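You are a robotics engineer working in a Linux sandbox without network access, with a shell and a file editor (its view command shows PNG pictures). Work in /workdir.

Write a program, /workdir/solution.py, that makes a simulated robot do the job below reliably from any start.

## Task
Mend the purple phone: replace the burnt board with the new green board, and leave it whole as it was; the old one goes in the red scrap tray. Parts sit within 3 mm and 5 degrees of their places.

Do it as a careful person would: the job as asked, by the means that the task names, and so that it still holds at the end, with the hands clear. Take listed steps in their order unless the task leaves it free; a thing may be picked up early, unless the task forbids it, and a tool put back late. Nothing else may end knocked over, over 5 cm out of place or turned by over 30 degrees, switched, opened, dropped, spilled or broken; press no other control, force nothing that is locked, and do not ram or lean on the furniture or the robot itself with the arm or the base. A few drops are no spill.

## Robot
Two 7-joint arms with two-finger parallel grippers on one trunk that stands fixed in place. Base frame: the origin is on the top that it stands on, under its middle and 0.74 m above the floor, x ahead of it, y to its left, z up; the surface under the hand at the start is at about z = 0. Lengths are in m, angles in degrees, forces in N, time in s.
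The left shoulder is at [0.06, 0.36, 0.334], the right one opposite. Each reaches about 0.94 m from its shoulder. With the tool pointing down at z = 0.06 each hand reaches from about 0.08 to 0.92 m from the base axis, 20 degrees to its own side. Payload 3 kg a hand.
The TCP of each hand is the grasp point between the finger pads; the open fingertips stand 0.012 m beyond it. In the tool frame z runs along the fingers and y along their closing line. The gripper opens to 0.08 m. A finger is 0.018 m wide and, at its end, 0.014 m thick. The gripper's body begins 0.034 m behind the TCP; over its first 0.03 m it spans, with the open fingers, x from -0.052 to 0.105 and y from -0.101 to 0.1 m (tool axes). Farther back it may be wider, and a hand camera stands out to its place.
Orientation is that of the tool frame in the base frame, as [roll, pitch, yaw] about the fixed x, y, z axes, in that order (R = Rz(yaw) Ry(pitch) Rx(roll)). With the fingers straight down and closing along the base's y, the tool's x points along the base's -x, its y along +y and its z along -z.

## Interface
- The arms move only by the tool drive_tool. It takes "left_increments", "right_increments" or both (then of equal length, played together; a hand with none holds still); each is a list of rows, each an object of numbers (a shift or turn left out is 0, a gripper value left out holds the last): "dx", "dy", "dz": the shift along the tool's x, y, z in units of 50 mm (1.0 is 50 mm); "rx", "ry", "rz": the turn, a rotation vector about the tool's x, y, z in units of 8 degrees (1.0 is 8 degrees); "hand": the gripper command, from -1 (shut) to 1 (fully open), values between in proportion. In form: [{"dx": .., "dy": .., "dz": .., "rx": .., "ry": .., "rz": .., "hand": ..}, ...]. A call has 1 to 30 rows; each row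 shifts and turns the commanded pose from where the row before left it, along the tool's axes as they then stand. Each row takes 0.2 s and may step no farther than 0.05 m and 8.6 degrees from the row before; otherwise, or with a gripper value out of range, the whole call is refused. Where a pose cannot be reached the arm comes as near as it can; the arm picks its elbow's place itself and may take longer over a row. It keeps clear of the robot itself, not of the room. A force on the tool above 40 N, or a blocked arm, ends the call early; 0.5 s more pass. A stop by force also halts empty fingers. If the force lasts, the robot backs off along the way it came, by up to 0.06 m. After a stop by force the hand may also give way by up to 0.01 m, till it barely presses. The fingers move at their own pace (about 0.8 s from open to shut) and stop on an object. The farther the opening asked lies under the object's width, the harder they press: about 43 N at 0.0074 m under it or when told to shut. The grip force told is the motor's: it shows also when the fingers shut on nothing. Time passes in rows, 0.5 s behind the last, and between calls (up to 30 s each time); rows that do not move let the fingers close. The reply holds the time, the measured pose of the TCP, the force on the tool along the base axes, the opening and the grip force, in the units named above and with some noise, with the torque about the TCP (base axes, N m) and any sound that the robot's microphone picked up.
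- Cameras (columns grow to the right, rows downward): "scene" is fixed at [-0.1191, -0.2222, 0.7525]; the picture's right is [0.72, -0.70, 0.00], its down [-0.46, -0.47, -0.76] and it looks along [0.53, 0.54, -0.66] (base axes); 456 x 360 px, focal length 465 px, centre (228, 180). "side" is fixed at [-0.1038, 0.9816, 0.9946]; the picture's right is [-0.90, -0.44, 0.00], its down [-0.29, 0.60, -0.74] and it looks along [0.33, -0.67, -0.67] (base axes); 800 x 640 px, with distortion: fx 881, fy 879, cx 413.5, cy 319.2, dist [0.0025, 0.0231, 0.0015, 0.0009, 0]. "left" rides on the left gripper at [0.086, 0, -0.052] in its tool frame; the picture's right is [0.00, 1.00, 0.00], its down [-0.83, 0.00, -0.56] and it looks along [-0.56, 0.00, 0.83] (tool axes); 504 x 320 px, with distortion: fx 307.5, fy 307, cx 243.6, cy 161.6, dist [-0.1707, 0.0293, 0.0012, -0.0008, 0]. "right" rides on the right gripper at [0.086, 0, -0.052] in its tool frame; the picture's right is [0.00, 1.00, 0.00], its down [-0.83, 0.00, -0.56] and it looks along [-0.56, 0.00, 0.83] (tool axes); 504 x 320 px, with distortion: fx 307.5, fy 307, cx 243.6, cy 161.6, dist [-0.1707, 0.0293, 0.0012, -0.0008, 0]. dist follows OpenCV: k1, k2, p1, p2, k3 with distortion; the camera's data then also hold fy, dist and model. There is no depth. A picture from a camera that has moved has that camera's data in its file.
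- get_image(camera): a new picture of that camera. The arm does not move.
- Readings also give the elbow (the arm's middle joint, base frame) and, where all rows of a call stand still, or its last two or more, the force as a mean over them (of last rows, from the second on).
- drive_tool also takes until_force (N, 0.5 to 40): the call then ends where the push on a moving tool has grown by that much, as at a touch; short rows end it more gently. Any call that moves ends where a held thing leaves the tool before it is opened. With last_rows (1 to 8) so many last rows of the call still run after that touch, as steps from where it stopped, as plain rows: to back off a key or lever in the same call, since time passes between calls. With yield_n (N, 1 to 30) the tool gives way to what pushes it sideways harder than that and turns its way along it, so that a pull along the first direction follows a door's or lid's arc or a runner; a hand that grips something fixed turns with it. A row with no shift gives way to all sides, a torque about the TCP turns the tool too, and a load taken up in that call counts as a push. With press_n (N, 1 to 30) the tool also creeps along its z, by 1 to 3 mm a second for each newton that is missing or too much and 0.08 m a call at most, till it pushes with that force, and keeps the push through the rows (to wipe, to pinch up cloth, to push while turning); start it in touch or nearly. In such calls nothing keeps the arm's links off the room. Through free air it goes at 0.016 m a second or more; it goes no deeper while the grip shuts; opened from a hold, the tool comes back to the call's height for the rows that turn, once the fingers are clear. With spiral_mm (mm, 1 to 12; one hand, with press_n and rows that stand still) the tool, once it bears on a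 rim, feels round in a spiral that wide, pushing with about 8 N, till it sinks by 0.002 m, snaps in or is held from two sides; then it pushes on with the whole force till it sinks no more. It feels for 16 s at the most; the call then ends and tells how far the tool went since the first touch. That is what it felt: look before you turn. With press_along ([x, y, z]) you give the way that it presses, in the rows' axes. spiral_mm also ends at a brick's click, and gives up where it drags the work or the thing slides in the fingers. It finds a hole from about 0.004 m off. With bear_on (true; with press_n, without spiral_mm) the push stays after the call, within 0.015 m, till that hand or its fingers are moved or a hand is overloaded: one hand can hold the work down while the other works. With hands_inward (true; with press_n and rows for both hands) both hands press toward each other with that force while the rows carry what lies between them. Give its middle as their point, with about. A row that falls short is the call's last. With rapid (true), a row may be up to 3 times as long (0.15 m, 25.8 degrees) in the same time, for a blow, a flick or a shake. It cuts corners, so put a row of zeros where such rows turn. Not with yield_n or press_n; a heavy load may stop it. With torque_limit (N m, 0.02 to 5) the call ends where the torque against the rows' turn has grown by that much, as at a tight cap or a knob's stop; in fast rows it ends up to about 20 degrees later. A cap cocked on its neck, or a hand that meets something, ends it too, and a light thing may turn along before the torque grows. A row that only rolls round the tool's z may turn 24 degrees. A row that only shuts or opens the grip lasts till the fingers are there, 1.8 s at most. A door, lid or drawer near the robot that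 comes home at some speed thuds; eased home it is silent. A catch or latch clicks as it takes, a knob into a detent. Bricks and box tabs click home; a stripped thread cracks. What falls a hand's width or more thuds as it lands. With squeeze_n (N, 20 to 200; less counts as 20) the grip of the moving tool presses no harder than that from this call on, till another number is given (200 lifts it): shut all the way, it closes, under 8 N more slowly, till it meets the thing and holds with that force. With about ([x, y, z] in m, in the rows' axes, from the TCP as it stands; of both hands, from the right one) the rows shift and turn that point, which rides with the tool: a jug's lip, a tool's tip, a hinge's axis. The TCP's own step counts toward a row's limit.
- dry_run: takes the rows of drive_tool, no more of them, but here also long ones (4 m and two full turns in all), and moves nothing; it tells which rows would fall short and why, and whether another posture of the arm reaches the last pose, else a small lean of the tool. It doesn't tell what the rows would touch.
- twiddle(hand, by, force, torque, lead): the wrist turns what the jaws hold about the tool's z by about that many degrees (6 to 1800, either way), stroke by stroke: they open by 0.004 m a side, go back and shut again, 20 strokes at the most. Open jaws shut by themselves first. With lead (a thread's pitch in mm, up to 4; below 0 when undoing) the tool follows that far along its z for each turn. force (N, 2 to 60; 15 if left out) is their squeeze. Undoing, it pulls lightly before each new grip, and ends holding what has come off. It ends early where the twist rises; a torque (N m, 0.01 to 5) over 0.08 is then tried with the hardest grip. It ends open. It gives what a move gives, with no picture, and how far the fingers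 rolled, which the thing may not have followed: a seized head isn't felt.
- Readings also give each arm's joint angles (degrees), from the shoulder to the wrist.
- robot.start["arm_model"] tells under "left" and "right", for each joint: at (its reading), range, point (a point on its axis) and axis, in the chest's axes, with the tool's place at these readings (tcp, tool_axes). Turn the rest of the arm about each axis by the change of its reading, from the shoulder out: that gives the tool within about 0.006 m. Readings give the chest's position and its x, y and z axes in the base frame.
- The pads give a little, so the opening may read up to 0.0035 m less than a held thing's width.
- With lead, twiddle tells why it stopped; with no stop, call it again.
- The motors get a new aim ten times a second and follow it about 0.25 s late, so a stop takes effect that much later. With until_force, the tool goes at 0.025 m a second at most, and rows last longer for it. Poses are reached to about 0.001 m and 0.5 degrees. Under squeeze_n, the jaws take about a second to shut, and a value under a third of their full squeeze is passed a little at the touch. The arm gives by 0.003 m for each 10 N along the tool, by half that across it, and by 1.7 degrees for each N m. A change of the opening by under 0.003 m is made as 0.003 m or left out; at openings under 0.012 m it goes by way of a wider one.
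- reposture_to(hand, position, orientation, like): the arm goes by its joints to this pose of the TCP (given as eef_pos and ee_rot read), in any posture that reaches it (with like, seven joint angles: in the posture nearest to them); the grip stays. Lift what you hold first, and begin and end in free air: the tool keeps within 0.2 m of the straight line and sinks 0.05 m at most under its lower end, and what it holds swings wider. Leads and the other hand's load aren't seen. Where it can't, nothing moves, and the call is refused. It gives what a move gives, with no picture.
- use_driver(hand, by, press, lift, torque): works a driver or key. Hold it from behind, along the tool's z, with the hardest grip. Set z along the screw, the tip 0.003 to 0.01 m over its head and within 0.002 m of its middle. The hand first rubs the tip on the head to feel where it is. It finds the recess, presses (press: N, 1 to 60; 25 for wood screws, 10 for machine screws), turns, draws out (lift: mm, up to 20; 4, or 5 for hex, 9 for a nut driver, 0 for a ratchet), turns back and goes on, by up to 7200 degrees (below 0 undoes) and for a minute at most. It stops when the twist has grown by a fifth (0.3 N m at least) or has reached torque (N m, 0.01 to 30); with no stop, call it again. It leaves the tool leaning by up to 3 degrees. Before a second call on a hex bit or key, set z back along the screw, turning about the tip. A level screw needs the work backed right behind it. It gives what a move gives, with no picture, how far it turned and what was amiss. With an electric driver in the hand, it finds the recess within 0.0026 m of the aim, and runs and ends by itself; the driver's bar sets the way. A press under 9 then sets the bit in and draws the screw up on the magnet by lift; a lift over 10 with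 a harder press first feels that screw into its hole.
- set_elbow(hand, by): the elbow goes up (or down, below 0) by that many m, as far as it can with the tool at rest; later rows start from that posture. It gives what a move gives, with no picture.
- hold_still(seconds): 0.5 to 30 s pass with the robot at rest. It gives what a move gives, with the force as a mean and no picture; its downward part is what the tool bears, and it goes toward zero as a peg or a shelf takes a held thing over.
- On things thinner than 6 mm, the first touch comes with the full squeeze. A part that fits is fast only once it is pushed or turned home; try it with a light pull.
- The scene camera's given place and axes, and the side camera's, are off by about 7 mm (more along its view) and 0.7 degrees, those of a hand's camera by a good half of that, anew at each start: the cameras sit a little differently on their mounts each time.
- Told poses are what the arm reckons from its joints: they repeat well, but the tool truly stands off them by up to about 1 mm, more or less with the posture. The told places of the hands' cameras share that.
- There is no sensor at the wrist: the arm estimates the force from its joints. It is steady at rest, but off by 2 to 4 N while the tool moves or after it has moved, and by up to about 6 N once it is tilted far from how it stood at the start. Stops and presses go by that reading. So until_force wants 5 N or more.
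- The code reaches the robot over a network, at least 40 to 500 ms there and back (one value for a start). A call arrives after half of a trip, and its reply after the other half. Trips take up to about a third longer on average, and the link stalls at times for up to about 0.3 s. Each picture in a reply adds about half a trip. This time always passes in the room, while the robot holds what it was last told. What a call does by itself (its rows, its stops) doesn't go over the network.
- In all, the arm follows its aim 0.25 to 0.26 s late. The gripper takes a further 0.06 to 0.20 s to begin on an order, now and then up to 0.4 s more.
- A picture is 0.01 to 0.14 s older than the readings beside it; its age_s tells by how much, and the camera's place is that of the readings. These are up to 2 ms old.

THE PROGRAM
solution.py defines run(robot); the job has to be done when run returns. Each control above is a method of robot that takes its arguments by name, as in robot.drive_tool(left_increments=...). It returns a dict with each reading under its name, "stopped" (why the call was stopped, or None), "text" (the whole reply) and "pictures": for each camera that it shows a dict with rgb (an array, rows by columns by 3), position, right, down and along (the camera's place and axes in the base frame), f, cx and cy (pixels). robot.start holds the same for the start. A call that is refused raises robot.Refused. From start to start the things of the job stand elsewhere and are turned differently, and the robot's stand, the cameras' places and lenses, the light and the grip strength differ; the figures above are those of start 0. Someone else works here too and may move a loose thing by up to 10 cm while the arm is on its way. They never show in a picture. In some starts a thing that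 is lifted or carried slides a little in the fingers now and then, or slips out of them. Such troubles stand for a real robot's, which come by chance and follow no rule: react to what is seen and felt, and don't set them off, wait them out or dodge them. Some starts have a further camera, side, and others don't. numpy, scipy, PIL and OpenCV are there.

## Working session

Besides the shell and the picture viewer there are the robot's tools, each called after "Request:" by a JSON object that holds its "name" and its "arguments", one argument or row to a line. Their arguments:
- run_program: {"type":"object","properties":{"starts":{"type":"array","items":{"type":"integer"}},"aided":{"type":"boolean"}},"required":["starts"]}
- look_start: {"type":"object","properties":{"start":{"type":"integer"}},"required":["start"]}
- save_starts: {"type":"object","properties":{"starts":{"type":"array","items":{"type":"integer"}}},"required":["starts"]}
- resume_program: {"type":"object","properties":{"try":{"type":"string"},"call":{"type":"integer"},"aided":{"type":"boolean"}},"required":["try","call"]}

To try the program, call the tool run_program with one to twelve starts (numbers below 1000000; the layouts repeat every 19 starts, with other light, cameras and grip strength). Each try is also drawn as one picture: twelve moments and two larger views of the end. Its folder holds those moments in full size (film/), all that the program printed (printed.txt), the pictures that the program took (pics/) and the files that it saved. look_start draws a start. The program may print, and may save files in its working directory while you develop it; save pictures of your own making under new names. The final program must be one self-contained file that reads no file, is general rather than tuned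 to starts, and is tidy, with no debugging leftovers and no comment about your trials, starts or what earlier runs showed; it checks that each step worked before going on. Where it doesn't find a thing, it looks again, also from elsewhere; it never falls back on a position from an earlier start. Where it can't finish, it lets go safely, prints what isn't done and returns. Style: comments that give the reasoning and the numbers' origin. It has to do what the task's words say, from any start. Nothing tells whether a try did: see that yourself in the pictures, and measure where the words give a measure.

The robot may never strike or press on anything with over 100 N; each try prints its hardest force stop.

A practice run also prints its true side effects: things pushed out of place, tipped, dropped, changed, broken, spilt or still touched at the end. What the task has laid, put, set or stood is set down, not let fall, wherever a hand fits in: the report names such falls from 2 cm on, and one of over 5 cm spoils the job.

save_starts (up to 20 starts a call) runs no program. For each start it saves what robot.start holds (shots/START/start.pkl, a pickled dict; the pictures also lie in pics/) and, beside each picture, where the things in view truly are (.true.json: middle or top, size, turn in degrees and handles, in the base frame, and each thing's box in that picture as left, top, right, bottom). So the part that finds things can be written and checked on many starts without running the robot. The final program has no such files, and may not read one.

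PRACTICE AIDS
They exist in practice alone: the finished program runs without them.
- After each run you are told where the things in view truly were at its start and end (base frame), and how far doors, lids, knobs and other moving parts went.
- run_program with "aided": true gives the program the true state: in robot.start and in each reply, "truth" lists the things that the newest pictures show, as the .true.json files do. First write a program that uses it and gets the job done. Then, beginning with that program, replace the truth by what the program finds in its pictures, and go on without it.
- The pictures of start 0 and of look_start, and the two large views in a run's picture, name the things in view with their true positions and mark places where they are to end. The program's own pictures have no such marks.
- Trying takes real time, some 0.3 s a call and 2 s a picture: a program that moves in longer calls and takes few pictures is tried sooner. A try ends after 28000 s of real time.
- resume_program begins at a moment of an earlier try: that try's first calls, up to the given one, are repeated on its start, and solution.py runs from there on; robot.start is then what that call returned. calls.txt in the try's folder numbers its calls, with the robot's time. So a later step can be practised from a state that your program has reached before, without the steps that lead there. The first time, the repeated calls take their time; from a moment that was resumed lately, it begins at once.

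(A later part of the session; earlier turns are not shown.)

Request:
{"name": "run_program", "arguments": {
  "starts": [3,5,7,10,11,18,19,23],
  "aided": true
}}

```text
start 3: the program ran to its end; ended at 327 s after 333 calls; force stops 0; side effects: none; picture: runs/015_start3/film.png
truly, at the start (base frame, m): new green board middle [0.234, 0.17, 0.016], turned -102.0 degrees; purple back cover middle [0.325, 0.05, 0.035], turned -90.0 degrees; scrap top [0.38, 0.205, 0.004], turned -90.0 degrees; leaflet middle [0.564, 0.005, 0.133], turned -97.0 degrees; red scrap tray middle [0.38, 0.205, 0.01], turned -90.0 degrees
truly, at the end (base frame, m): new green board middle [0.281, 0.049, 0.034], turned -90.0 degrees; purple back cover middle [0.325, 0.05, 0.035], turned -90.0 degrees; burnt board middle [0.386, 0.204, 0.007], turned -90.0 degrees; scrap top [0.38, 0.206, 0.004], turned -90.0 degrees; clamped phone middle [0.329, 0.05, 0.019], turned -90.0 degrees; port board rest middle [0.232, 0.171, 0.007], turned -102.0 degrees; red scrap tray middle [0.38, 0.206, 0.01], turned -90.0 degrees; leaflet middle [0.564, 0.005, 0.133], turned -97.0 degrees; green battery cell middle [0.324, -0.355, 0.013], turned -90.0 degrees; green battery cell middle [0.362, -0.355, 0.013], turned -90.0 degrees; white cell rest middle [0.305, -0.355, 0.003], turned -90.0 degrees
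ing ['snap']
    T aerial ([0.276, 0.049, 0.035], -90.0, 0, [0.031, 0.038])
SHORT [0.276  0.05   0.0474] | t 283.3 [0.2764, 0.0501, 0.0509] [-179.7, 0.2, -179.9] F [-0.2, -1.1, 1.1] gap 0.0 29.7 ['stopped in row 5 (right hand): the force on the tool changed by as much as was asked; the commanded pose now l']
   TOUCH above home 0.5
   LOAD -1 [] 0.0:[0, -1, 2] -0.1:[-1, -2, 5] -0.1:[-1, -2, 8] -0.1:[0, -3, 12]
   sounds []
    T clamped ([0.329, 0.05, 0.019], -90.0, 0, [0.0, 0.038])
    T aerial ([0.276, 0.049, 0.035], -90.0, 0, [0.031, 0.038])
   sink h 12.0 err [0.  0.8 0.4] rot [-0.2 -0.1 -0. ]
   sink h 5.0 err [ 0.2 -0.4  0.5] rot [ 0.2  0.2 -0.1]
   sink h 0.0 err [-0.3  0.1  0.1] rot [ 0.2  0.2 -0. ]
grip cover | t 298.5 [0.3847, -0.065, 0.0136] [-179.8, 0.1, 180.0] F [-0.7, 0.3, 1.0] gap 0.0573 37.6 []
    T purple ([0.386, -0.065, 0.048], -90.0, 0, [0.044, 0.053])
    T clamped ([0.329, 0.05, 0.019], -90.0, 0, [0.0, 0.038])
    T purple ([0.326, 0.049, 0.047], -90.0, 0, [0.042, 0.053])
over | t 302.0 [0.3244, 0.0499, 0.0559] [179.7, 0.2, -179.7] F [1.1, 0.5, -0.7] gap 0.0573 37.7 []
   INHAND cover [ 1.6 -0.9] -13.9 -90.0 0
   sink h 13.0 err [-0.2 -0.2  0.2] rot [ 0.1 -0.2  0.3]
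   sink h 11.0 err [0.1 0.  0.1] rot [-0.3  0.2 -0.2]
   sink h 9.0 err [-0.2  0.  -0.3] rot [ 0.1 -0.2 -0.2]
SHORT [0.3234 0.05   0.0415] | t 307.0 [0.3238, 0.05, 0.045] [179.9, 0.2, 179.8] F [-0.1, -1.5, 1.0] gap 0.0573 37.8 ['stopped in row 9 (right hand): the force on the tool changed by as much as was asked; the commanded pose now l']
   REST above home 1.5
    T purple ([0.324, 0.05, 0.036], -90.0, 0, [0.031, 0.041])
   LOAD -1 ['snap'] -0.1:[0, 0, 2] -0.2:[1, 0, 4] -0.2:[-1, 0, 7] -0.3:[-1, -1, 12] -1.5:[0, -2, 12]
   unload | t 312.3 [0.3242, 0.0499, 0.0435] [-179.8, 0.0, -180.0] F [1.6, 0.7, 5.4] gap 0.0573 38.5 []
   unload | t 313.1 [0.3242, 0.0499, 0.0435] [-179.8, 0.0, -180.0] F [2.5, 1.7, 2.8] gap 0.0573 38.0 []
   after opening ['snap']
    T purple ([0.325, 0.05, 0.035], -90.0, 0, [0.03, 0.04])
SHORT [0.325  0.05   0.0494] | t 320.0 [0.325, 0.0498, 0.0524] [-179.9, 0.0, -180.0] F [-1.0, 0.0, 0.7] gap 0.0 30.0 ['stopped in row 5 (right hand): the force on the tool changed by as much as was asked; the commanded pose now l']
   TOUCH above home 0.0
   LOAD -1 [] 0.0:[0, -1, 2] 0.0:[-1, -2, 5] -0.1:[-2, -2, 7] -0.1:[-1, -2, 12]
   sounds []
    T clamped ([0.329, 0.05, 0.019], -90.0, 0, [0.0, 0.038])
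    T purple ([0.325, 0.05, 0.035], -90.0, 0, [0.03, 0.04])

start 5: the program ran to its end; ended at 306 s after 338 calls; force stops 0; side effects: none; picture: runs/015_start5/film.png
truly, at the start (base frame, m): new green board middle [0.271, 0.258, 0.016], turned -74.0 degrees; purple back cover middle [0.325, 0.05, 0.035], turned -90.0 degrees; scrap top [0.38, 0.205, 0.004], turned -90.0 degrees; leaflet middle [0.595, 0.101, 0.133], turned -82.0 degrees; clamped phone middle [0.329, 0.05, 0.019], turned -90.0 degrees; red scrap tray middle [0.38, 0.205, 0.01], turned -90.0 degrees; port board rest middle [0.269, 0.257, 0.007], turned -74.0 degrees
truly, at the end (base frame, m): new green board middle [0.281, 0.049, 0.034], turned -89.0 degrees; purple back cover middle [0.325, 0.049, 0.035], turned -90.0 degrees; burnt board middle [0.387, 0.205, 0.007], turned -89.0 degrees; scrap top [0.38, 0.206, 0.004], turned -90.0 degrees; clamped phone middle [0.329, 0.049, 0.019], turned -90.0 degrees; red scrap tray middle [0.38, 0.206, 0.01], turned -90.0 degrees; port board rest middle [0.269, 0.257, 0.007], turned -74.0 degrees; leaflet middle [0.595, 0.101, 0.133], turned -82.0 degrees
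38])
SHORT [0.276  0.049  0.0474] | t 261.0 [0.2759, 0.0482, 0.051] [179.9, 0.1, 179.8] F [0.2, 1.0, 0.8] gap 0.0 29.7 ['stopped in row 5 (right hand): the force on the tool changed by as much as was asked; the commanded pose now l']
   TOUCH above home 0.6
   LOAD -1 [] 0.0:[0, -1, 2] 0.0:[-1, -2, 5] -0.1:[-1, -2, 6] -0.2:[-1, -3, 12]
   sounds []
    T clamped ([0.329, 0.049, 0.019], -90.0, 0, [0.0, 0.038])
    T aerial ([0.276, 0.049, 0.035], -90.0, 0, [0.031, 0.038])
   sink h 12.0 err [-0.3  0.5  0.2] rot [-0.   0.1  0. ]
   sink h 5.0 err [0.5 0.  0.5] rot [-0.   0.1  0. ]
   sink h 0.0 err [-0.2 -0.8 -0.6] rot [-0.   0.1  0. ]
grip cover | t 275.4 [0.3848, -0.0657, 0.0129] [-180.0, -0.1, -180.0] F [1.0, -0.2, -0.6] gap 0.0573 37.4 []
    T purple ([0.385, -0.065, 0.049], -90.0, 0, [0.044, 0.054])
    T clamped ([0.329, 0.049, 0.019], -90.0, 0, [0.0, 0.038])
    T purple ([0.325, 0.05, 0.048], -90.0, 0, [0.043, 0.053])
over | t 278.6 [0.3248, 0.0502, 0.0558] [-180.0, 0.0, -180.0] F [1.3, 0.2, -0.6] gap 0.0573 37.5 []
   INHAND cover [ 0.2 -0.2] -12.8 -90.0 0
   sink h 13.0 err [ 0.  -0.5  0.5] rot [-0.   0.1  0. ]
   sink h 11.0 err [-0.4  0.3 -0.1] rot [-0.   0.1  0. ]
   sink h 9.0 err [ 0.2  0.7 -0.2] rot [ 0.3 -0.3  0.1]
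SHORT [0.325  0.049  0.0415] | t 283.5 [0.3247, 0.0492, 0.0441] [-180.0, -0.1, -180.0] F [-1.0, 0.1, -0.6] gap 0.0573 38.1 ['stopped in row 10 (right hand): the force on the tool changed by as much as was asked; the commanded pose now ']
   REST above home 0.6
    T purple ([0.325, 0.049, 0.036], -90.0, 0, [0.031, 0.041])
   LOAD -1 ['snap'] 0.0:[-2, 1, 2] 0.0:[-1, -1, 5] -0.1:[-1, 1, 7] -0.1:[-1, -2, 11] -0.2:[-3, -1, 14] -0.2:[-2, -1, 16] -0.3:[0, -3, 18] -0.4:[-3, -2, 20]
   unload | t 290.8 [0.3248, 0.0494, 0.0437] [179.7, 0.0, -179.9] F [1.9, 5.1, 4.3] gap 0.0573 37.9 []
   unload | t 291.5 [0.3248, 0.0494, 0.0437] [179.7, 0.1, -179.9] F [0.6, 3.1, 2.2] gap 0.0573 37.6 []
   after opening ['snap']
    T purple ([0.325, 0.049, 0.035], -90.0, 0, [0.03, 0.04])
SHORT [0.325  0.049  0.0494] | t 299.4 [0.3243, 0.0485, 0.0522] [-179.8, 0.1, -180.0] F [-0.2, 0.5, -0.1] gap 0.0 26.7 ['stopped in row 5 (right hand): the force on the tool changed by as much as was asked; the commanded pose now l']
   TOUCH above home -0.2
   LOAD -1 [] -0.1:[0, -1, 2] -0.1:[-1, -2, 5] -0.1:[-2, -2, 7] -0.2:[-2, 0, 11]
   sounds []
    T clamped ([0.329, 0.049, 0.019], -90.0, 0, [0.0, 0.038])
    T purple ([0.325, 0.049, 0.035], -90.0, 0, [0.03, 0.04])

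start 7: the program ran to its end; ended at 311 s after 314 calls; force stops 0; side effects: none; picture: runs/015_start7/film.png
truly, at the start (base frame, m): new green board middle [0.231, 0.19, 0.016], turned -52.0 degrees; purple back cover middle [0.325, 0.05, 0.035], turned -90.0 degrees; scrap top [0.38, 0.205, 0.004], turned -90.0 degrees; leaflet middle [0.571, -0.005, 0.133], turned -84.0 degrees; red scrap tray middle [0.38, 0.205, 0.01], turned -90.0 degrees
truly, at the end (base frame, m): new green board middle [0.281, 0.05, 0.034], turned -91.0 degrees; purple back cover middle [0.325, 0.05, 0.035], turned -90.0 degrees; burnt board middle [0.386, 0.205, 0.007], turned -90.0 degrees; scrap top [0.38, 0.206, 0.004], turned -90.0 degrees; clamped phone middle [0.329, 0.05, 0.019], turned -90.0 degrees; red scrap tray middle [0.38, 0.206, 0.01], turned -90.0 degrees; port board rest middle [0.229, 0.188, 0.007], turned -52.0 degrees; leaflet middle [0.571, -0.005, 0.133], turned -84.0 degrees; green battery cell middle [0.324, -0.355, 0.013], turned -90.0 degrees; green battery cell middle [0.362, -0.355, 0.013], turned -90.0 degrees; green battery cell middle [0.286, -0.355, 0.013], turned -90.0 degrees; white cell rest middle [0.305, -0.355, 0.003], turned -90.0 degrees
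 T aerial ([0.276, 0.05, 0.04], -90.0, 0, [0.037, 0.044])
   after opening []
    T aerial ([0.276, 0.05, 0.036], -90.0, 0, [0.033, 0.04])
SHORT [0.276  0.05   0.0474] | t 265.8 [0.2763, 0.05, 0.0518] [179.8, 0.2, -179.7] F [-0.3, -1.0, 2.2] gap 0.0 25.5 ['stopped in row 5 (right hand): the force on the tool changed by as much as was asked; the commanded pose now l']
   TOUCH above home 1.4
   LOAD -1 ['snap'] -0.1:[0, 0, 2] -0.2:[-1, -2, 5] -0.2:[1, -3, 7] -0.4:[-1, -2, 11] -0.4:[-1, -3, 14] -1.6:[-1, -2, 14]
   sounds ['snap']
    T clamped ([0.329, 0.05, 0.019], -90.0, 0, [0.0, 0.038])
    T aerial ([0.276, 0.05, 0.035], -90.0, 0, [0.031, 0.038])
   sink h 12.0 err [ 0.1  0.7 -0.1] rot [0.1 0.1 0.1]
   sink h 5.0 err [ 0.3 -0.3 -1.1] rot [0.1 0.1 0.1]
   sink h 0.0 err [ 0.4 -0.2  0. ] rot [0.1 0.1 0.1]
grip cover | t 282.3 [0.3865, -0.0651, 0.0135] [179.9, -0.1, 179.7] F [1.7, -3.1, 3.8] gap 0.0572 36.9 []
    T purple ([0.385, -0.065, 0.049], -90.0, 0, [0.044, 0.053])
    T clamped ([0.329, 0.05, 0.019], -90.0, 0, [0.0, 0.038])
    T purple ([0.324, 0.051, 0.047], -90.0, 0, [0.042, 0.052])
over | t 285.6 [0.3254, 0.0501, 0.056] [-179.9, 0.0, -179.9] F [1.9, -1.7, 1.7] gap 0.0572 37.1 []
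   INHAND cover [-1.4  0.9] -14.0 -90.0 0
   sink h 13.0 err [ 0.2  0.4 -0.7] rot [-0.  -0.   0.1]
   sink h 11.0 err [0.2 0.5 0.4] rot [-0.  -0.   0.1]
   sink h 9.0 err [-0.2 -0.4  0. ] rot [-0.   0.  -0.4]
SHORT [0.325  0.05   0.0415] | t 291.2 [0.3253, 0.0499, 0.0449] [179.9, 0.0, -179.9] F [1.7, -0.2, 4.7] gap 0.0572 37.3 ['stopped in row 12 (right hand): the force on the tool changed by as much as was asked; the commanded pose now ']
   REST above home 1.4
    T purple ([0.324, 0.05, 0.036], -90.0, 0, [0.031, 0.041])
   LOAD -1 ['snap'] 0.0:[-1, -1, 2] -0.1:[-1, 0, 4] -0.1:[1, -1, 6] -0.2:[-2, -2, 12] -0.3:[0, -1, 13] -1.3:[1, -2, 14]
   unload | t 297.0 [0.3255, 0.05, 0.0436] [179.8, 0.1, 180.0] F [4.2, 2.8, 7.4] gap 0.0572 37.4 []
   after opening ['snap']
    T purple ([0.325, 0.05, 0.035], -90.0, 0, [0.03, 0.04])
SHORT [0.325  0.05   0.0494] | t 304.2 [0.3246, 0.0503, 0.0521] [-179.7, -0.1, 180.0] F [0.7, -1.5, 3.0] gap 0.0 26.7 ['stopped in row 5 (right hand): the force on the tool changed by as much as was asked; the commanded pose now l']
   TOUCH above home -0.3
   LOAD -1 [] 0.0:[0, -1, 2] -0.1:[0, 1, 4] -0.1:[-2, -3, 10]
   sounds []
    T clamped ([0.329, 0.05, 0.019], -90.0, 0, [0.0, 0.038])
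    T purple ([0.325, 0.05, 0.035], -90.0, 0, [0.03, 0.04])

start 10: the program ran to its end; ended at 441 s after 379 calls; force stops 0; side effects: none; picture: runs/015_start10/film.png
truly, at the start (base frame, m): new green board middle [0.223, 0.186, 0.016], turned -122.0 degrees; purple back cover middle [0.325, 0.05, 0.035], turned -90.0 degrees; scrap top [0.38, 0.205, 0.004], turned -90.0 degrees; leaflet middle [0.578, -0.042, 0.133], turned -80.0 degrees; red scrap tray middle [0.38, 0.205, 0.01], turned -90.0 degrees; clamped phone middle [0.329, 0.05, 0.019], turned -90.0 degrees; green battery cell middle [0.362, -0.355, 0.013], turned -90.0 degrees; port board rest middle [0.221, 0.187, 0.007], turned -122.0 degrees; green battery cell middle [0.324, -0.355, 0.013], turned -90.0 degrees
truly, at the end (base frame, m): new green board middle [0.28, 0.052, 0.034], turned -91.0 degrees; purple back cover middle [0.324, 0.051, 0.035], turned -91.0 degrees; burnt board middle [0.388, 0.205, 0.007], turned -90.0 degrees; scrap top [0.38, 0.205, 0.004], turned -90.0 degrees; clamped phone middle [0.328, 0.051, 0.019], turned -91.0 degrees; red scrap tray middle [0.38, 0.205, 0.01], turned -90.0 degrees; port board rest middle [0.221, 0.187, 0.007], turned -122.0 degrees; leaflet middle [0.578, -0.042, 0.133], turned -80.0 degrees; green battery cell middle [0.324, -0.355, 0.013], turned -90.0 degrees; green battery cell middle [0.362, -0.355, 0.013], turned -90.0 degrees; green battery cell middle [0.286, -0.355, 0.013], turned -90.0 degrees; white cell rest middle [0.305, -0.355, 0.003], turned -90.0 degrees; green battery cell middle [0.248, -0.355, 0.013], turned -90.0 degrees
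-1.0:[0, 1, 0] -2.0:[1, 0, 0] -2.5:[2, -1, 1] -2.7:[-1, -1, 5] -2.8:[0, -2, 8] -2.9:[0, -1, 10] -3.0:[0, -2, 12] -4.2:[-2, -2, 13]
   sounds ['snap']
    T clamped ([0.328, 0.051, 0.019], -91.0, 0, [0.0, 0.038])
    T aerial ([0.275, 0.052, 0.035], -91.0, 0, [0.031, 0.038])
   sink h 12.0 err [0.2 0.  0. ] rot [ 0.1 -0.1  0. ]
   sink h 5.0 err [-0.3  0.1 -0.3] rot [ 0.1 -0.1  0. ]
   sink h 0.0 err [-0.2 -0.2  0.3] rot [ 0.1 -0.1  0. ]
grip cover | t 397.6 [0.3847, -0.0642, 0.0139] [-179.8, 0.0, -180.0] F [-0.6, 0.6, -0.5] gap 0.0573 37.3 []
    T purple ([0.386, -0.063, 0.048], -90.0, 0, [0.043, 0.053])
    T clamped ([0.328, 0.051, 0.019], -91.0, 0, [0.0, 0.038])
    T purple ([0.325, 0.051, 0.047], -90.0, 0, [0.042, 0.052])
over | t 401.5 [0.3245, 0.0509, 0.0559] [-179.7, 0.0, -180.0] F [1.1, 0.8, -0.2] gap 0.0573 38.5 []
   INHAND cover [0.5 0.1] -13.9 -90.0 0
   sink h 13.0 err [ 0.7 -0.7  0. ] rot [-0.3  0.   0.1]
   sink h 11.0 err [0.2 0.5 0.8] rot [ 0.2 -0.1  0.1]
   sink h 9.0 err [-0.3  0.  -0.2] rot [ 0.2 -0.1  0.1]
SHORT [0.324  0.051  0.0415] | t 407.6 [0.3234, 0.0512, 0.0452] [179.8, -0.3, 178.6] F [-1.0, 0.5, 0.3] gap 0.0573 37.9 ['stopped in row 10 (right hand): the force on the tool changed by as much as was asked; the commanded pose now ']
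   REST above home 1.7
    T purple ([0.324, 0.051, 0.036], -91.0, 1, [0.031, 0.042])
   LOAD -1 [] -0.1:[0, 0, 2] -0.2:[-1, -1, 4] -0.2:[-2, -2, 7] -0.2:[-2, -1, 11] -0.2:[0, -2, 13] -0.3:[-1, -2, 16] -0.2:[-1, 0, 18] -0.3:[-1, -1, 20] -0.4:[-2, -2, 22] -0.5:[-1, -1, 24]
   unload | t 419.3 [0.3232, 0.051, 0.0447] [179.6, -0.2, 178.7] F [0.7, 2.5, 9.1] gap 0.0573 37.8 []
   unload | t 420.5 [0.3228, 0.0505, 0.0449] [179.6, -0.1, 178.8] F [1.3, 1.8, 2.9] gap 0.0573 37.8 []
   after opening []
SHORT [0.3228 0.0505 0.065 ] | t 424.7 [0.3219, 0.0485, 0.0624] [-179.9, -0.2, 178.7] F [0.6, 0.4, -0.1] gap 0.0703 0.0 []
    T purple ([0.323, 0.051, 0.036], -91.0, 0, [0.031, 0.041])
SHORT [0.324  0.051  0.0494] | t 429.6 [0.3239, 0.0523, 0.0532] [-179.9, -0.2, 179.3] F [-0.5, -0.1, 0.4] gap 0.0 26.9 ['stopped in row 5 (right hand): the force on the tool changed by as much as was asked; the commanded pose now l']
   TOUCH above home 0.8
   LOAD -1 ['snap'] -0.1:[0, 1, 2] -0.2:[0, -1, 4] -0.3:[0, 0, 6] -0.4:[-1, -1, 11] -0.4:[-2, -2, 14] -0.5:[1, -1, 16] -1.5:[-2, 0, 16]
   sounds ['snap']
    T clamped ([0.328, 0.051, 0.019], -91.0, 0, [0.0, 0.038])
    T purple ([0.324, 0.051, 0.035], -91.0, 0, [0.03, 0.04])

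start 11: the program ran to its end; ended at 541 s after 478 calls; force stops 2, the hardest at 40 N; side effects: ph scrap was pushed out of place; picture: runs/015_start11/film.png
truly, at the start (base frame, m): new green board middle [0.245, 0.229, 0.016], turned -94.0 degrees; purple back cover middle [0.325, 0.05, 0.035], turned -90.0 degrees; scrap top [0.371, 0.175, 0.004], turned -170.0 degrees; leaflet middle [0.57, -0.023, 0.133], turned -97.0 degrees; clamped phone middle [0.329, 0.05, 0.019], turned -90.0 degrees; red scrap tray middle [0.371, 0.175, 0.01], turned -170.0 degrees; port board rest middle [0.242, 0.229, 0.007], turned -94.0 degrees
truly, at the end (base frame, m): new green board middle [0.246, 0.231, 0.016], turned -94.0 degrees; silver battery pack middle [0.317, 0.134, 0.012], turned -140.0 degrees; purple back cover middle [0.325, 0.05, 0.035], turned -90.0 degrees; scrap top [0.239, 0.232, 0.022], turned -174.0 degrees; clamped phone middle [0.329, 0.05, 0.019], turned -90.0 degrees; red scrap tray middle [0.239, 0.232, 0.028], turned -174.0 degrees; port board rest middle [0.243, 0.23, 0.007], turned -94.0 degrees; leaflet middle [0.57, -0.023, 0.133], turned -97.0 degrees; green battery cell middle [0.324, -0.355, 0.013], turned -90.0 degrees; green battery cell middle [0.362, -0.355, 0.013], turned -90.0 degrees; green battery cell middle [0.286, -0.355, 0.013], turned -90.0 degrees; white cell rest middle [0.305, -0.355, 0.003], turned -90.0 degrees
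 [-179.8, 0.2, -179.8] F [-1.4, 1.5, 1.6] gap 0.0 28.2 ['stopped in row 5 (right hand): the force on the tool changed by as much as was asked; the commanded pose now l']
   TOUCH above home 0.3
   LOAD -1 [] 0.0:[0, -1, 2] -0.1:[-1, -2, 5] -0.1:[-1, -3, 8] -0.1:[0, -3, 12]
   sounds []
    T clamped ([0.329, 0.05, 0.019], -90.0, 0, [0.0, 0.038])
    T aerial ([0.276, 0.05, 0.035], -90.0, 0, [0.031, 0.038])
   sink h 12.0 err [0.4 0.1 0.4] rot [-0.4  0.1  0. ]
   sink h 5.0 err [-0.3  0.2 -0.2] rot [-0.2  0.1 -0.1]
   sink h 0.0 err [ 0.1 -0.5 -0.1] rot [ 0.5 -0.  -0.1]
grip cover | t 497.7 [0.3852, -0.0644, 0.0137] [179.5, 0.1, 180.0] F [0.5, 0.4, 1.4] gap 0.0573 39.1 []
    T purple ([0.385, -0.064, 0.048], -90.0, 0, [0.043, 0.053])
    T clamped ([0.329, 0.05, 0.019], -90.0, 0, [0.0, 0.038])
    T purple ([0.324, 0.05, 0.047], -90.0, 1, [0.042, 0.053])
over | t 501.6 [0.3244, 0.0498, 0.0557] [-179.9, 0.2, -179.6] F [0.0, -0.3, 1.3] gap 0.0573 38.5 []
   INHAND cover [-0.4  0.2] -13.7 -90.0 1
   sink h 13.0 err [0.1 0.  0.1] rot [-0.1 -0.2 -0.1]
   sink h 11.0 err [-0.3 -0.2 -0.3] rot [-0.1 -0.2 -0.1]
   sink h 9.0 err [-0.3  0.   0.2] rot [-0.   0.5  0.4]
SHORT [0.325  0.05   0.0415] | t 508.1 [0.3254, 0.0504, 0.0449] [179.7, -0.1, 179.9] F [0.3, 0.7, 0.7] gap 0.0573 38.6 ['stopped in row 12 (right hand): the force on the tool changed by as much as was asked; the commanded pose now ']
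   REST above home 1.4
    T purple ([0.325, 0.05, 0.036], -90.0, 0, [0.031, 0.041])
   LOAD -1 [] -0.1:[0, -1, 2] -0.2:[-1, -1, 5] -0.2:[0, -1, 6] -0.2:[0, -2, 12] -0.2:[-2, -1, 14] -0.3:[-2, -4, 17] -0.3:[-1, -2, 19] -0.3:[-2, -2, 20] -0.3:[0, -2, 25]
   unload | t 519.0 [0.325, 0.05, 0.0446] [179.7, 0.1, 179.9] F [0.4, 1.7, 8.5] gap 0.0573 39.0 []
   unload | t 520.1 [0.3246, 0.0494, 0.045] [179.7, 0.1, -179.9] F [2.3, 4.1, 2.8] gap 0.0573 38.7 []
   after opening []
    T purple ([0.324, 0.05, 0.036], -90.0, 0, [0.031, 0.041])
SHORT [0.325  0.05   0.0494] | t 528.4 [0.3249, 0.0502, 0.0533] [-179.7, 0.0, -179.9] F [-0.5, 1.3, 1.5] gap 0.0 29.9 ['stopped in row 5 (right hand): the force on the tool changed by as much as was asked; the commanded pose now l']
   TOUCH above home 0.9
   LOAD -1 ['snap'] -0.1:[2, 0, 2] -0.1:[1, -1, 4] -0.2:[0, -2, 7] -0.3:[0, -1, 12] -0.4:[-1, -1, 14] -0.4:[-2, -2, 16] -0.5:[-2, -3, 19] -1.4:[-2, -2, 18]
   sounds ['snap']
    T clamped ([0.329, 0.05, 0.019], -90.0, 0, [0.0, 0.038])
    T purple ([0.325, 0.05, 0.035], -90.0, 0, [0.03, 0.04])

start 18: the program ran to its end; ended at 324 s after 332 calls; force stops 0; side effects: none; picture: runs/015_start18/film.png
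truly, at the start (base frame, m): new green board middle [0.283, 0.231, 0.016], turned -112.0 degrees; purple back cover middle [0.325, 0.05, 0.035], turned -90.0 degrees; scrap top [0.38, 0.205, 0.004], turned -90.0 degrees; leaflet middle [0.586, 0.052, 0.133], turned -93.0 degrees; clamped phone middle [0.329, 0.05, 0.019], turned -90.0 degrees; red scrap tray middle [0.38, 0.205, 0.01], turned -90.0 degrees
truly, at the end (base frame, m): new green board middle [0.28, 0.05, 0.034], turned -90.0 degrees; purple back cover middle [0.324, 0.05, 0.035], turned -90.0 degrees; burnt board middle [0.387, 0.205, 0.007], turned -91.0 degrees; scrap top [0.38, 0.206, 0.004], turned -90.0 degrees; clamped phone middle [0.328, 0.05, 0.019], turned -90.0 degrees; red scrap tray middle [0.38, 0.206, 0.01], turned -90.0 degrees; port board rest middle [0.281, 0.232, 0.007], turned -112.0 degrees; leaflet middle [0.586, 0.052, 0.133], turned -93.0 degrees

SHORT [0.275  0.05   0.0474] | t 274.7 [0.275, 0.0503, 0.0517] [-179.9, 0.1, -179.7] F [0.1, 0.4, 0.7] gap 0.0 21.9 ['stopped in row 4 (right hand): the force on the tool changed by as much as was asked; the commanded pose now l']
   TOUCH above home 1.3
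   LOAD -1 ['snap'] -0.1:[0, 0, 3] -0.2:[0, -1, 5] -0.3:[-1, -2, 8] -0.4:[-1, -2, 12] -1.4:[-1, -3, 13]
   sounds ['snap']
    T clamped ([0.328, 0.05, 0.019], -90.0, 0, [0.0, 0.038])
    T aerial ([0.276, 0.051, 0.035], -90.0, 0, [0.031, 0.038])
   sink h 12.0 err [0.3 0.5 0.4] rot [-0.1 -0.1 -0.2]
   sink h 5.0 err [-1.  -0.1 -0.3] rot [0.1 0.3 0.3]
   sink h 0.0 err [ 0.9  0.1 -0.5] rot [ 0.2 -0.1  0. ]
grip cover | t 291.3 [0.385, -0.0649, 0.0131] [179.7, 0.1, -180.0] F [1.9, 1.2, 1.3] gap 0.0574 28.9 []
    T purple ([0.383, -0.065, 0.049], -90.0, 0, [0.044, 0.054])
    T clamped ([0.328, 0.05, 0.019], -90.0, 0, [0.0, 0.038])
    T purple ([0.324, 0.05, 0.048], -90.0, 0, [0.043, 0.053])
over | t 294.8 [0.3251, 0.0504, 0.0561] [179.8, 0.2, 179.9] F [0.5, -1.5, 0.4] gap 0.0574 29.0 []
   INHAND cover [-1.1 -0.4] -13.1 -90.0 0
   sink h 13.0 err [ 0.3  0.6 -0.3] rot [-0.2  0.1  0. ]
   sink h 11.0 err [-0.3 -0.3  0.4] rot [-0.2  0.1 -0.1]
   sink h 9.0 err [-0.3  0.1  0. ] rot [ 0.3 -0.1 -0.1]
SHORT [0.324  0.05   0.0415] | t 300.5 [0.3246, 0.0501, 0.0443] [179.8, 0.1, 179.9] F [0.2, 0.9, -0.4] gap 0.0574 28.7 ['stopped in row 12 (right hand): the force on the tool changed by as much as was asked; the commanded pose now ']
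   REST above home 0.8
    T purple ([0.324, 0.05, 0.036], -90.0, 0, [0.031, 0.041])
   LOAD -1 ['snap'] 0.0:[0, 1, 3] 0.0:[1, 2, 4] -0.1:[-1, 0, 8] -0.1:[0, -1, 13] -0.1:[-1, -1, 15] -0.1:[-2, -2, 17] -0.2:[0, -2, 19] -1.2:[-1, -2, 20]
   unload | t 308.4 [0.3251, 0.0504, 0.0431] [179.7, 0.2, -179.9] F [2.0, 4.6, 6.0] gap 0.0574 29.1 []
   unload | t 309.2 [0.3251, 0.0504, 0.0431] [179.7, 0.2, -179.9] F [5.3, 4.9, 1.0] gap 0.0574 29.3 []
   after opening ['snap']
    T purple ([0.324, 0.05, 0.035], -90.0, 0, [0.03, 0.04])
SHORT [0.324  0.05   0.0494] | t 316.7 [0.324, 0.0496, 0.0519] [180.0, 0.0, -179.9] F [0.9, 0.4, 1.2] gap 0.0 21.5 ['stopped in row 5 (right hand): the force on the tool changed by as much as was asked; the commanded pose now l']
   TOUCH above home -0.5
   LOAD -1 [] 0.0:[0, -1, 2] -0.1:[-1, -2, 5] -0.1:[-2, -2, 8] -0.2:[-1, -2, 12]
   sounds []
    T clamped ([0.328, 0.05, 0.019], -90.0, 0, [0.0, 0.038])
    T purple ([0.324, 0.05, 0.035], -90.0, 0, [0.03, 0.04])

start 19: the program ran to its end; ended at 344 s after 342 calls; force stops 1, the hardest at 40 N; side effects: none; picture: runs/015_start19/film.png
truly, at the start (base frame, m): new green board middle [0.239, 0.234, 0.016], turned -79.0 degrees; purple back cover middle [0.325, 0.1, 0.035], turned -90.0 degrees; scrap top [0.38, 0.255, 0.004], turned -90.0 degrees; leaflet middle [0.582, 0.171, 0.133], turned -93.0 degrees; clamped phone middle [0.329, 0.1, 0.019], turned -90.0 degrees; red scrap tray middle [0.38, 0.255, 0.01], turned -90.0 degrees
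truly, at the end (base frame, m): new green board middle [0.28, 0.1, 0.034], turned -90.0 degrees; purple back cover middle [0.324, 0.1, 0.035], turned -90.0 degrees; burnt board middle [0.387, 0.255, 0.007], turned -90.0 degrees; scrap top [0.38, 0.255, 0.004], turned -90.0 degrees; clamped phone middle [0.328, 0.1, 0.019], turned -90.0 degrees; port board rest middle [0.237, 0.234, 0.007], turned -79.0 degrees; red scrap tray middle [0.38, 0.255, 0.01], turned -90.0 degrees; leaflet middle [0.582, 0.171, 0.133], turned -93.0 degrees; green battery cell middle [0.324, -0.305, 0.013], turned -90.0 degrees; green battery cell middle [0.362, -0.305, 0.013], turned -90.0 degrees; green battery cell middle [0.286, -0.305, 0.013], turned -90.0 degrees; white cell rest middle [0.305, -0.305, 0.003], turned -90.0 degrees; green battery cell middle [0.248, -0.305, 0.013], turned -90.0 degrees
4.8 ['stopped in row 4 (right hand): the force on the tool changed by as much as was asked; the commanded pose now l']
   TOUCH above home 1.5
   LOAD -1 ['snap'] -0.1:[0, 0, 2] -0.2:[-1, -1, 4] -0.3:[-1, -2, 7] -0.4:[0, -2, 11] -0.5:[-2, -2, 13] -1.1:[0, -2, 13]
   sounds ['snap']
    T clamped ([0.328, 0.1, 0.019], -90.0, 0, [0.0, 0.038])
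    T aerial ([0.276, 0.1, 0.035], -87.0, 0, [0.031, 0.038])
   sink h 12.0 err [-0.1  0.   0.5] rot [-0.2 -0.   0. ]
   sink h 5.0 err [-0.5 -0.2 -0.4] rot [ 0.3  0.1 -0. ]
   sink h 0.0 err [ 0.8 -0.1  0.5] rot [ 0.3 -0.  -0. ]
grip cover | t 310.8 [0.3855, -0.0152, 0.0138] [-179.9, 0.2, -179.9] F [-0.2, -2.7, -2.1] gap 0.0572 32.0 []
    T purple ([0.384, -0.015, 0.048], -90.0, 0, [0.043, 0.053])
    T clamped ([0.328, 0.1, 0.019], -90.0, 0, [0.0, 0.038])
    T purple ([0.325, 0.1, 0.047], -90.0, 0, [0.041, 0.052])
over | t 314.3 [0.3255, 0.1005, 0.0557] [180.0, -0.1, 180.0] F [1.4, -2.5, -2.4] gap 0.0572 31.2 []
   INHAND cover [-0.5 -0.5] -14.7 -90.0 0
   sink h 13.0 err [ 0.2 -0.2  0.2] rot [ 0.1  0.1 -0. ]
   sink h 11.0 err [ 0.2  0.2 -0.7] rot [-0.3 -0.2 -0.1]
   sink h 9.0 err [-0.5 -0.2 -0.2] rot [ 0.1  0.1 -0. ]
SHORT [0.324  0.1    0.0415] | t 319.7 [0.3248, 0.1002, 0.0452] [179.9, -0.1, 180.0] F [0.9, -1.8, -2.4] gap 0.0572 31.9 ['stopped in row 10 (right hand): the force on the tool changed by as much as was asked; the commanded pose now ']
   REST above home 1.7
    T purple ([0.324, 0.1, 0.036], -90.0, 0, [0.031, 0.042])
   LOAD -1 ['snap'] -0.1:[3, -1, 1] -0.2:[0, 0, 4] -0.2:[0, -1, 6] -0.2:[-1, -2, 8] -0.3:[-1, -3, 11] -0.3:[-1, -1, 12] -1.4:[1, -2, 16]
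   unload | t 327.1 [0.3249, 0.1003, 0.0438] [179.9, 0.1, -180.0] F [4.2, 0.6, 1.2] gap 0.0572 31.8 []
   unload | t 327.9 [0.3249, 0.1003, 0.0438] [179.9, 0.1, -180.0] F [4.1, 0.7, 1.4] gap 0.0572 31.9 []
   unload | t 328.8 [0.3249, 0.1003, 0.0438] [179.9, 0.0, -180.0] F [1.3, 1.0, -0.2] gap 0.0572 32.2 []
   after opening ['snap']
    T purple ([0.324, 0.1, 0.035], -90.0, 0, [0.03, 0.04])
SHORT [0.324  0.1    0.0494] | t 336.4 [0.3237, 0.1006, 0.0524] [179.9, 0.0, -180.0] F [-0.9, 0.0, -0.5] gap 0.0 21.9 ['stopped in row 5 (right hand): the force on the tool changed by as much as was asked; the commanded pose now l']
   TOUCH above home 0.0
   LOAD -1 [] -0.1:[0, -1, 2] -0.1:[-1, -2, 5] -0.1:[-1, 0, 8] -0.2:[0, -2, 11]
   sounds []
    T clamped ([0.328, 0.1, 0.019], -90.0, 0, [0.0, 0.038])
    T purple ([0.324, 0.1, 0.035], -90.0, 0, [0.03, 0.04])

start 23: the program crashed; ended at 128 s after 125 calls; force stops 0; side effects: ph burnt is still touched; picture: runs/015_start23/film.png
truly, at the start (base frame, m): new green board middle [0.312, 0.245, 0.016], turned -60.0 degrees; purple back cover middle [0.325, 0.05, 0.035], turned -90.0 degrees; scrap top [0.165, 0.187, 0.004], turned 65.0 degrees; leaflet middle [0.561, 0.027, 0.133], turned -88.0 degrees; port board rest middle [0.31, 0.244, 0.007], turned -60.0 degrees
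truly, at the end (base frame, m): new green board middle [0.312, 0.245, 0.016], turned -60.0 degrees; white speaker bar middle [0.348, -0.145, 0.002], turned -90.0 degrees; silver battery pack middle [0.411, -0.144, 0.003], turned -90.0 degrees; black aerial cover middle [0.285, -0.07, 0.004], turned -90.0 degrees; purple back cover middle [0.385, -0.065, 0.005], turned -90.0 degrees; burnt board middle [0.28, 0.05, 0.047], turned -90.0 degrees; scrap top [0.165, 0.187, 0.004], turned 65.0 degrees; clamped phone middle [0.329, 0.051, 0.019], turned -90.0 degrees; red scrap tray middle [0.165, 0.187, 0.01], turned 65.0 degrees; port board rest middle [0.31, 0.244, 0.007], turned -60.0 degrees; leaflet middle [0.561, 0.027, 0.133], turned -88.0 degrees; green battery cell middle [0.286, -0.355, 0.013], turned -90.0 degrees; green battery cell middle [0.248, -0.355, 0.013], turned -90.0 degrees; white cell rest middle [0.305, -0.355, 0.003], turned -90.0 degrees; green battery cell middle [0.324, -0.355, 0.013], turned -90.0 degrees; green battery cell middle [0.362, -0.355, 0.013], turned -90.0 degrees
ped in row 10 (right hand): the force on the tool changed by as much as was asked; the commanded pose now ']
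    T silver battery ([0.411, -0.144, 0.003], -90.0, 0, [0.0, 0.006])
    T clamped ([0.329, 0.05, 0.019], -90.0, 0, [0.0, 0.038])
    T speaker ([0.282, 0.05, 0.035], -90.0, 0, [0.032, 0.037])
   sink h 12.0 err [0.8 0.5 0.1] rot [ 0.2 -0.  -0. ]
   sink h 5.0 err [ 0.2 -0.4  0.1] rot [ 0.2 -0.  -0. ]
   sink h 0.0 err [-0.1  0.6 -0.1] rot [-0.4 -0.   0. ]
grip speaker | t 100.6 [0.2787, 0.05, 0.0446] [-179.5, 0.0, -180.0] F [-0.2, -2.7, 0.8] gap 0.0473 29.9 []
   LOAD 1 ['pop'] 0.0:[0, 2, -3] 0.0:[1, 0, -5] 0.0:[1, 0, -8] 5.4:[0, 2, -1]
    T clamped ([0.329, 0.05, 0.019], -90.0, 0, [0.0, 0.038])
    T speaker ([0.282, 0.05, 0.048], -90.0, 1, [0.045, 0.05])
up | t 105.0 [0.2789, 0.0499, 0.0574] [179.8, 0.0, -180.0] F [0.5, -1.2, -1.0] gap 0.0473 30.6 []
    T speaker ([0.347, -0.145, 0.048], -90.0, 1, [0.046, 0.051])
carry | t 107.2 [0.3438, -0.1455, 0.0581] [179.8, 0.0, -179.9] F [0.5, 0.3, -0.2] gap 0.0473 30.2 []
SHORT [ 0.345 -0.145  0.008] | t 112.0 [0.3449, -0.145, 0.0122] [-179.7, 0.0, 180.0] F [0.5, 0.6, 0.7] gap 0.0473 29.6 ['stopped in row 11 (right hand): the force on the tool changed by as much as was asked; the commanded pose now ']
    T speaker ([0.348, -0.145, 0.002], -90.0, 0, [0.0, 0.005])
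    T clamped ([0.329, 0.05, 0.019], -90.0, 0, [0.0, 0.038])
    T burnt ([0.281, 0.05, 0.034], -90.0, 0, [0.031, 0.037])
   sink h 12.0 err [ 0.1 -0.3  0.7] rot [ 0.  -0.  -0.1]
   sink h 5.0 err [ 0.3  0.3 -1.1] rot [ 0.  -0.  -0.1]
   sink h 0.0 err [0.2 0.4 0.1] rot [ 0.  -0.  -0.1]
grip old | t 121.4 [0.2741, 0.0501, 0.0442] [-179.9, 0.0, -179.6] F [-0.8, -2.2, 0.9] gap 0.0449 29.9 []
   LOAD 1 ['pop'] 0.1:[1, 1, -3] 0.1:[1, 2, -6] 0.1:[1, 2, -10] 0.8:[2, 0, -14] 2.4:[-2, 1, -14] 3.7:[1, 2, -14] 8.9:[0, 2, 0]
    T clamped ([0.329, 0.051, 0.019], -90.0, 0, [0.0, 0.038])
    T burnt ([0.28, 0.05, 0.047], -90.0, 1, [0.043, 0.05])
up | t 128.2 [0.2736, 0.0494, 0.0572] [180.0, 0.0, -179.6] F [-0.1, 0.0, -1.2] gap 0.0449 30.7 []
Traceback (most recent call last):
  File "solution.py", line 137, in run
    t = T['red scrap tray']; q = np.r_[t['centre'][:2], z+0.013]; R = down()
        ~^^^^^^^^^^^^^^^^^^
KeyError: 'red scrap tray'
```

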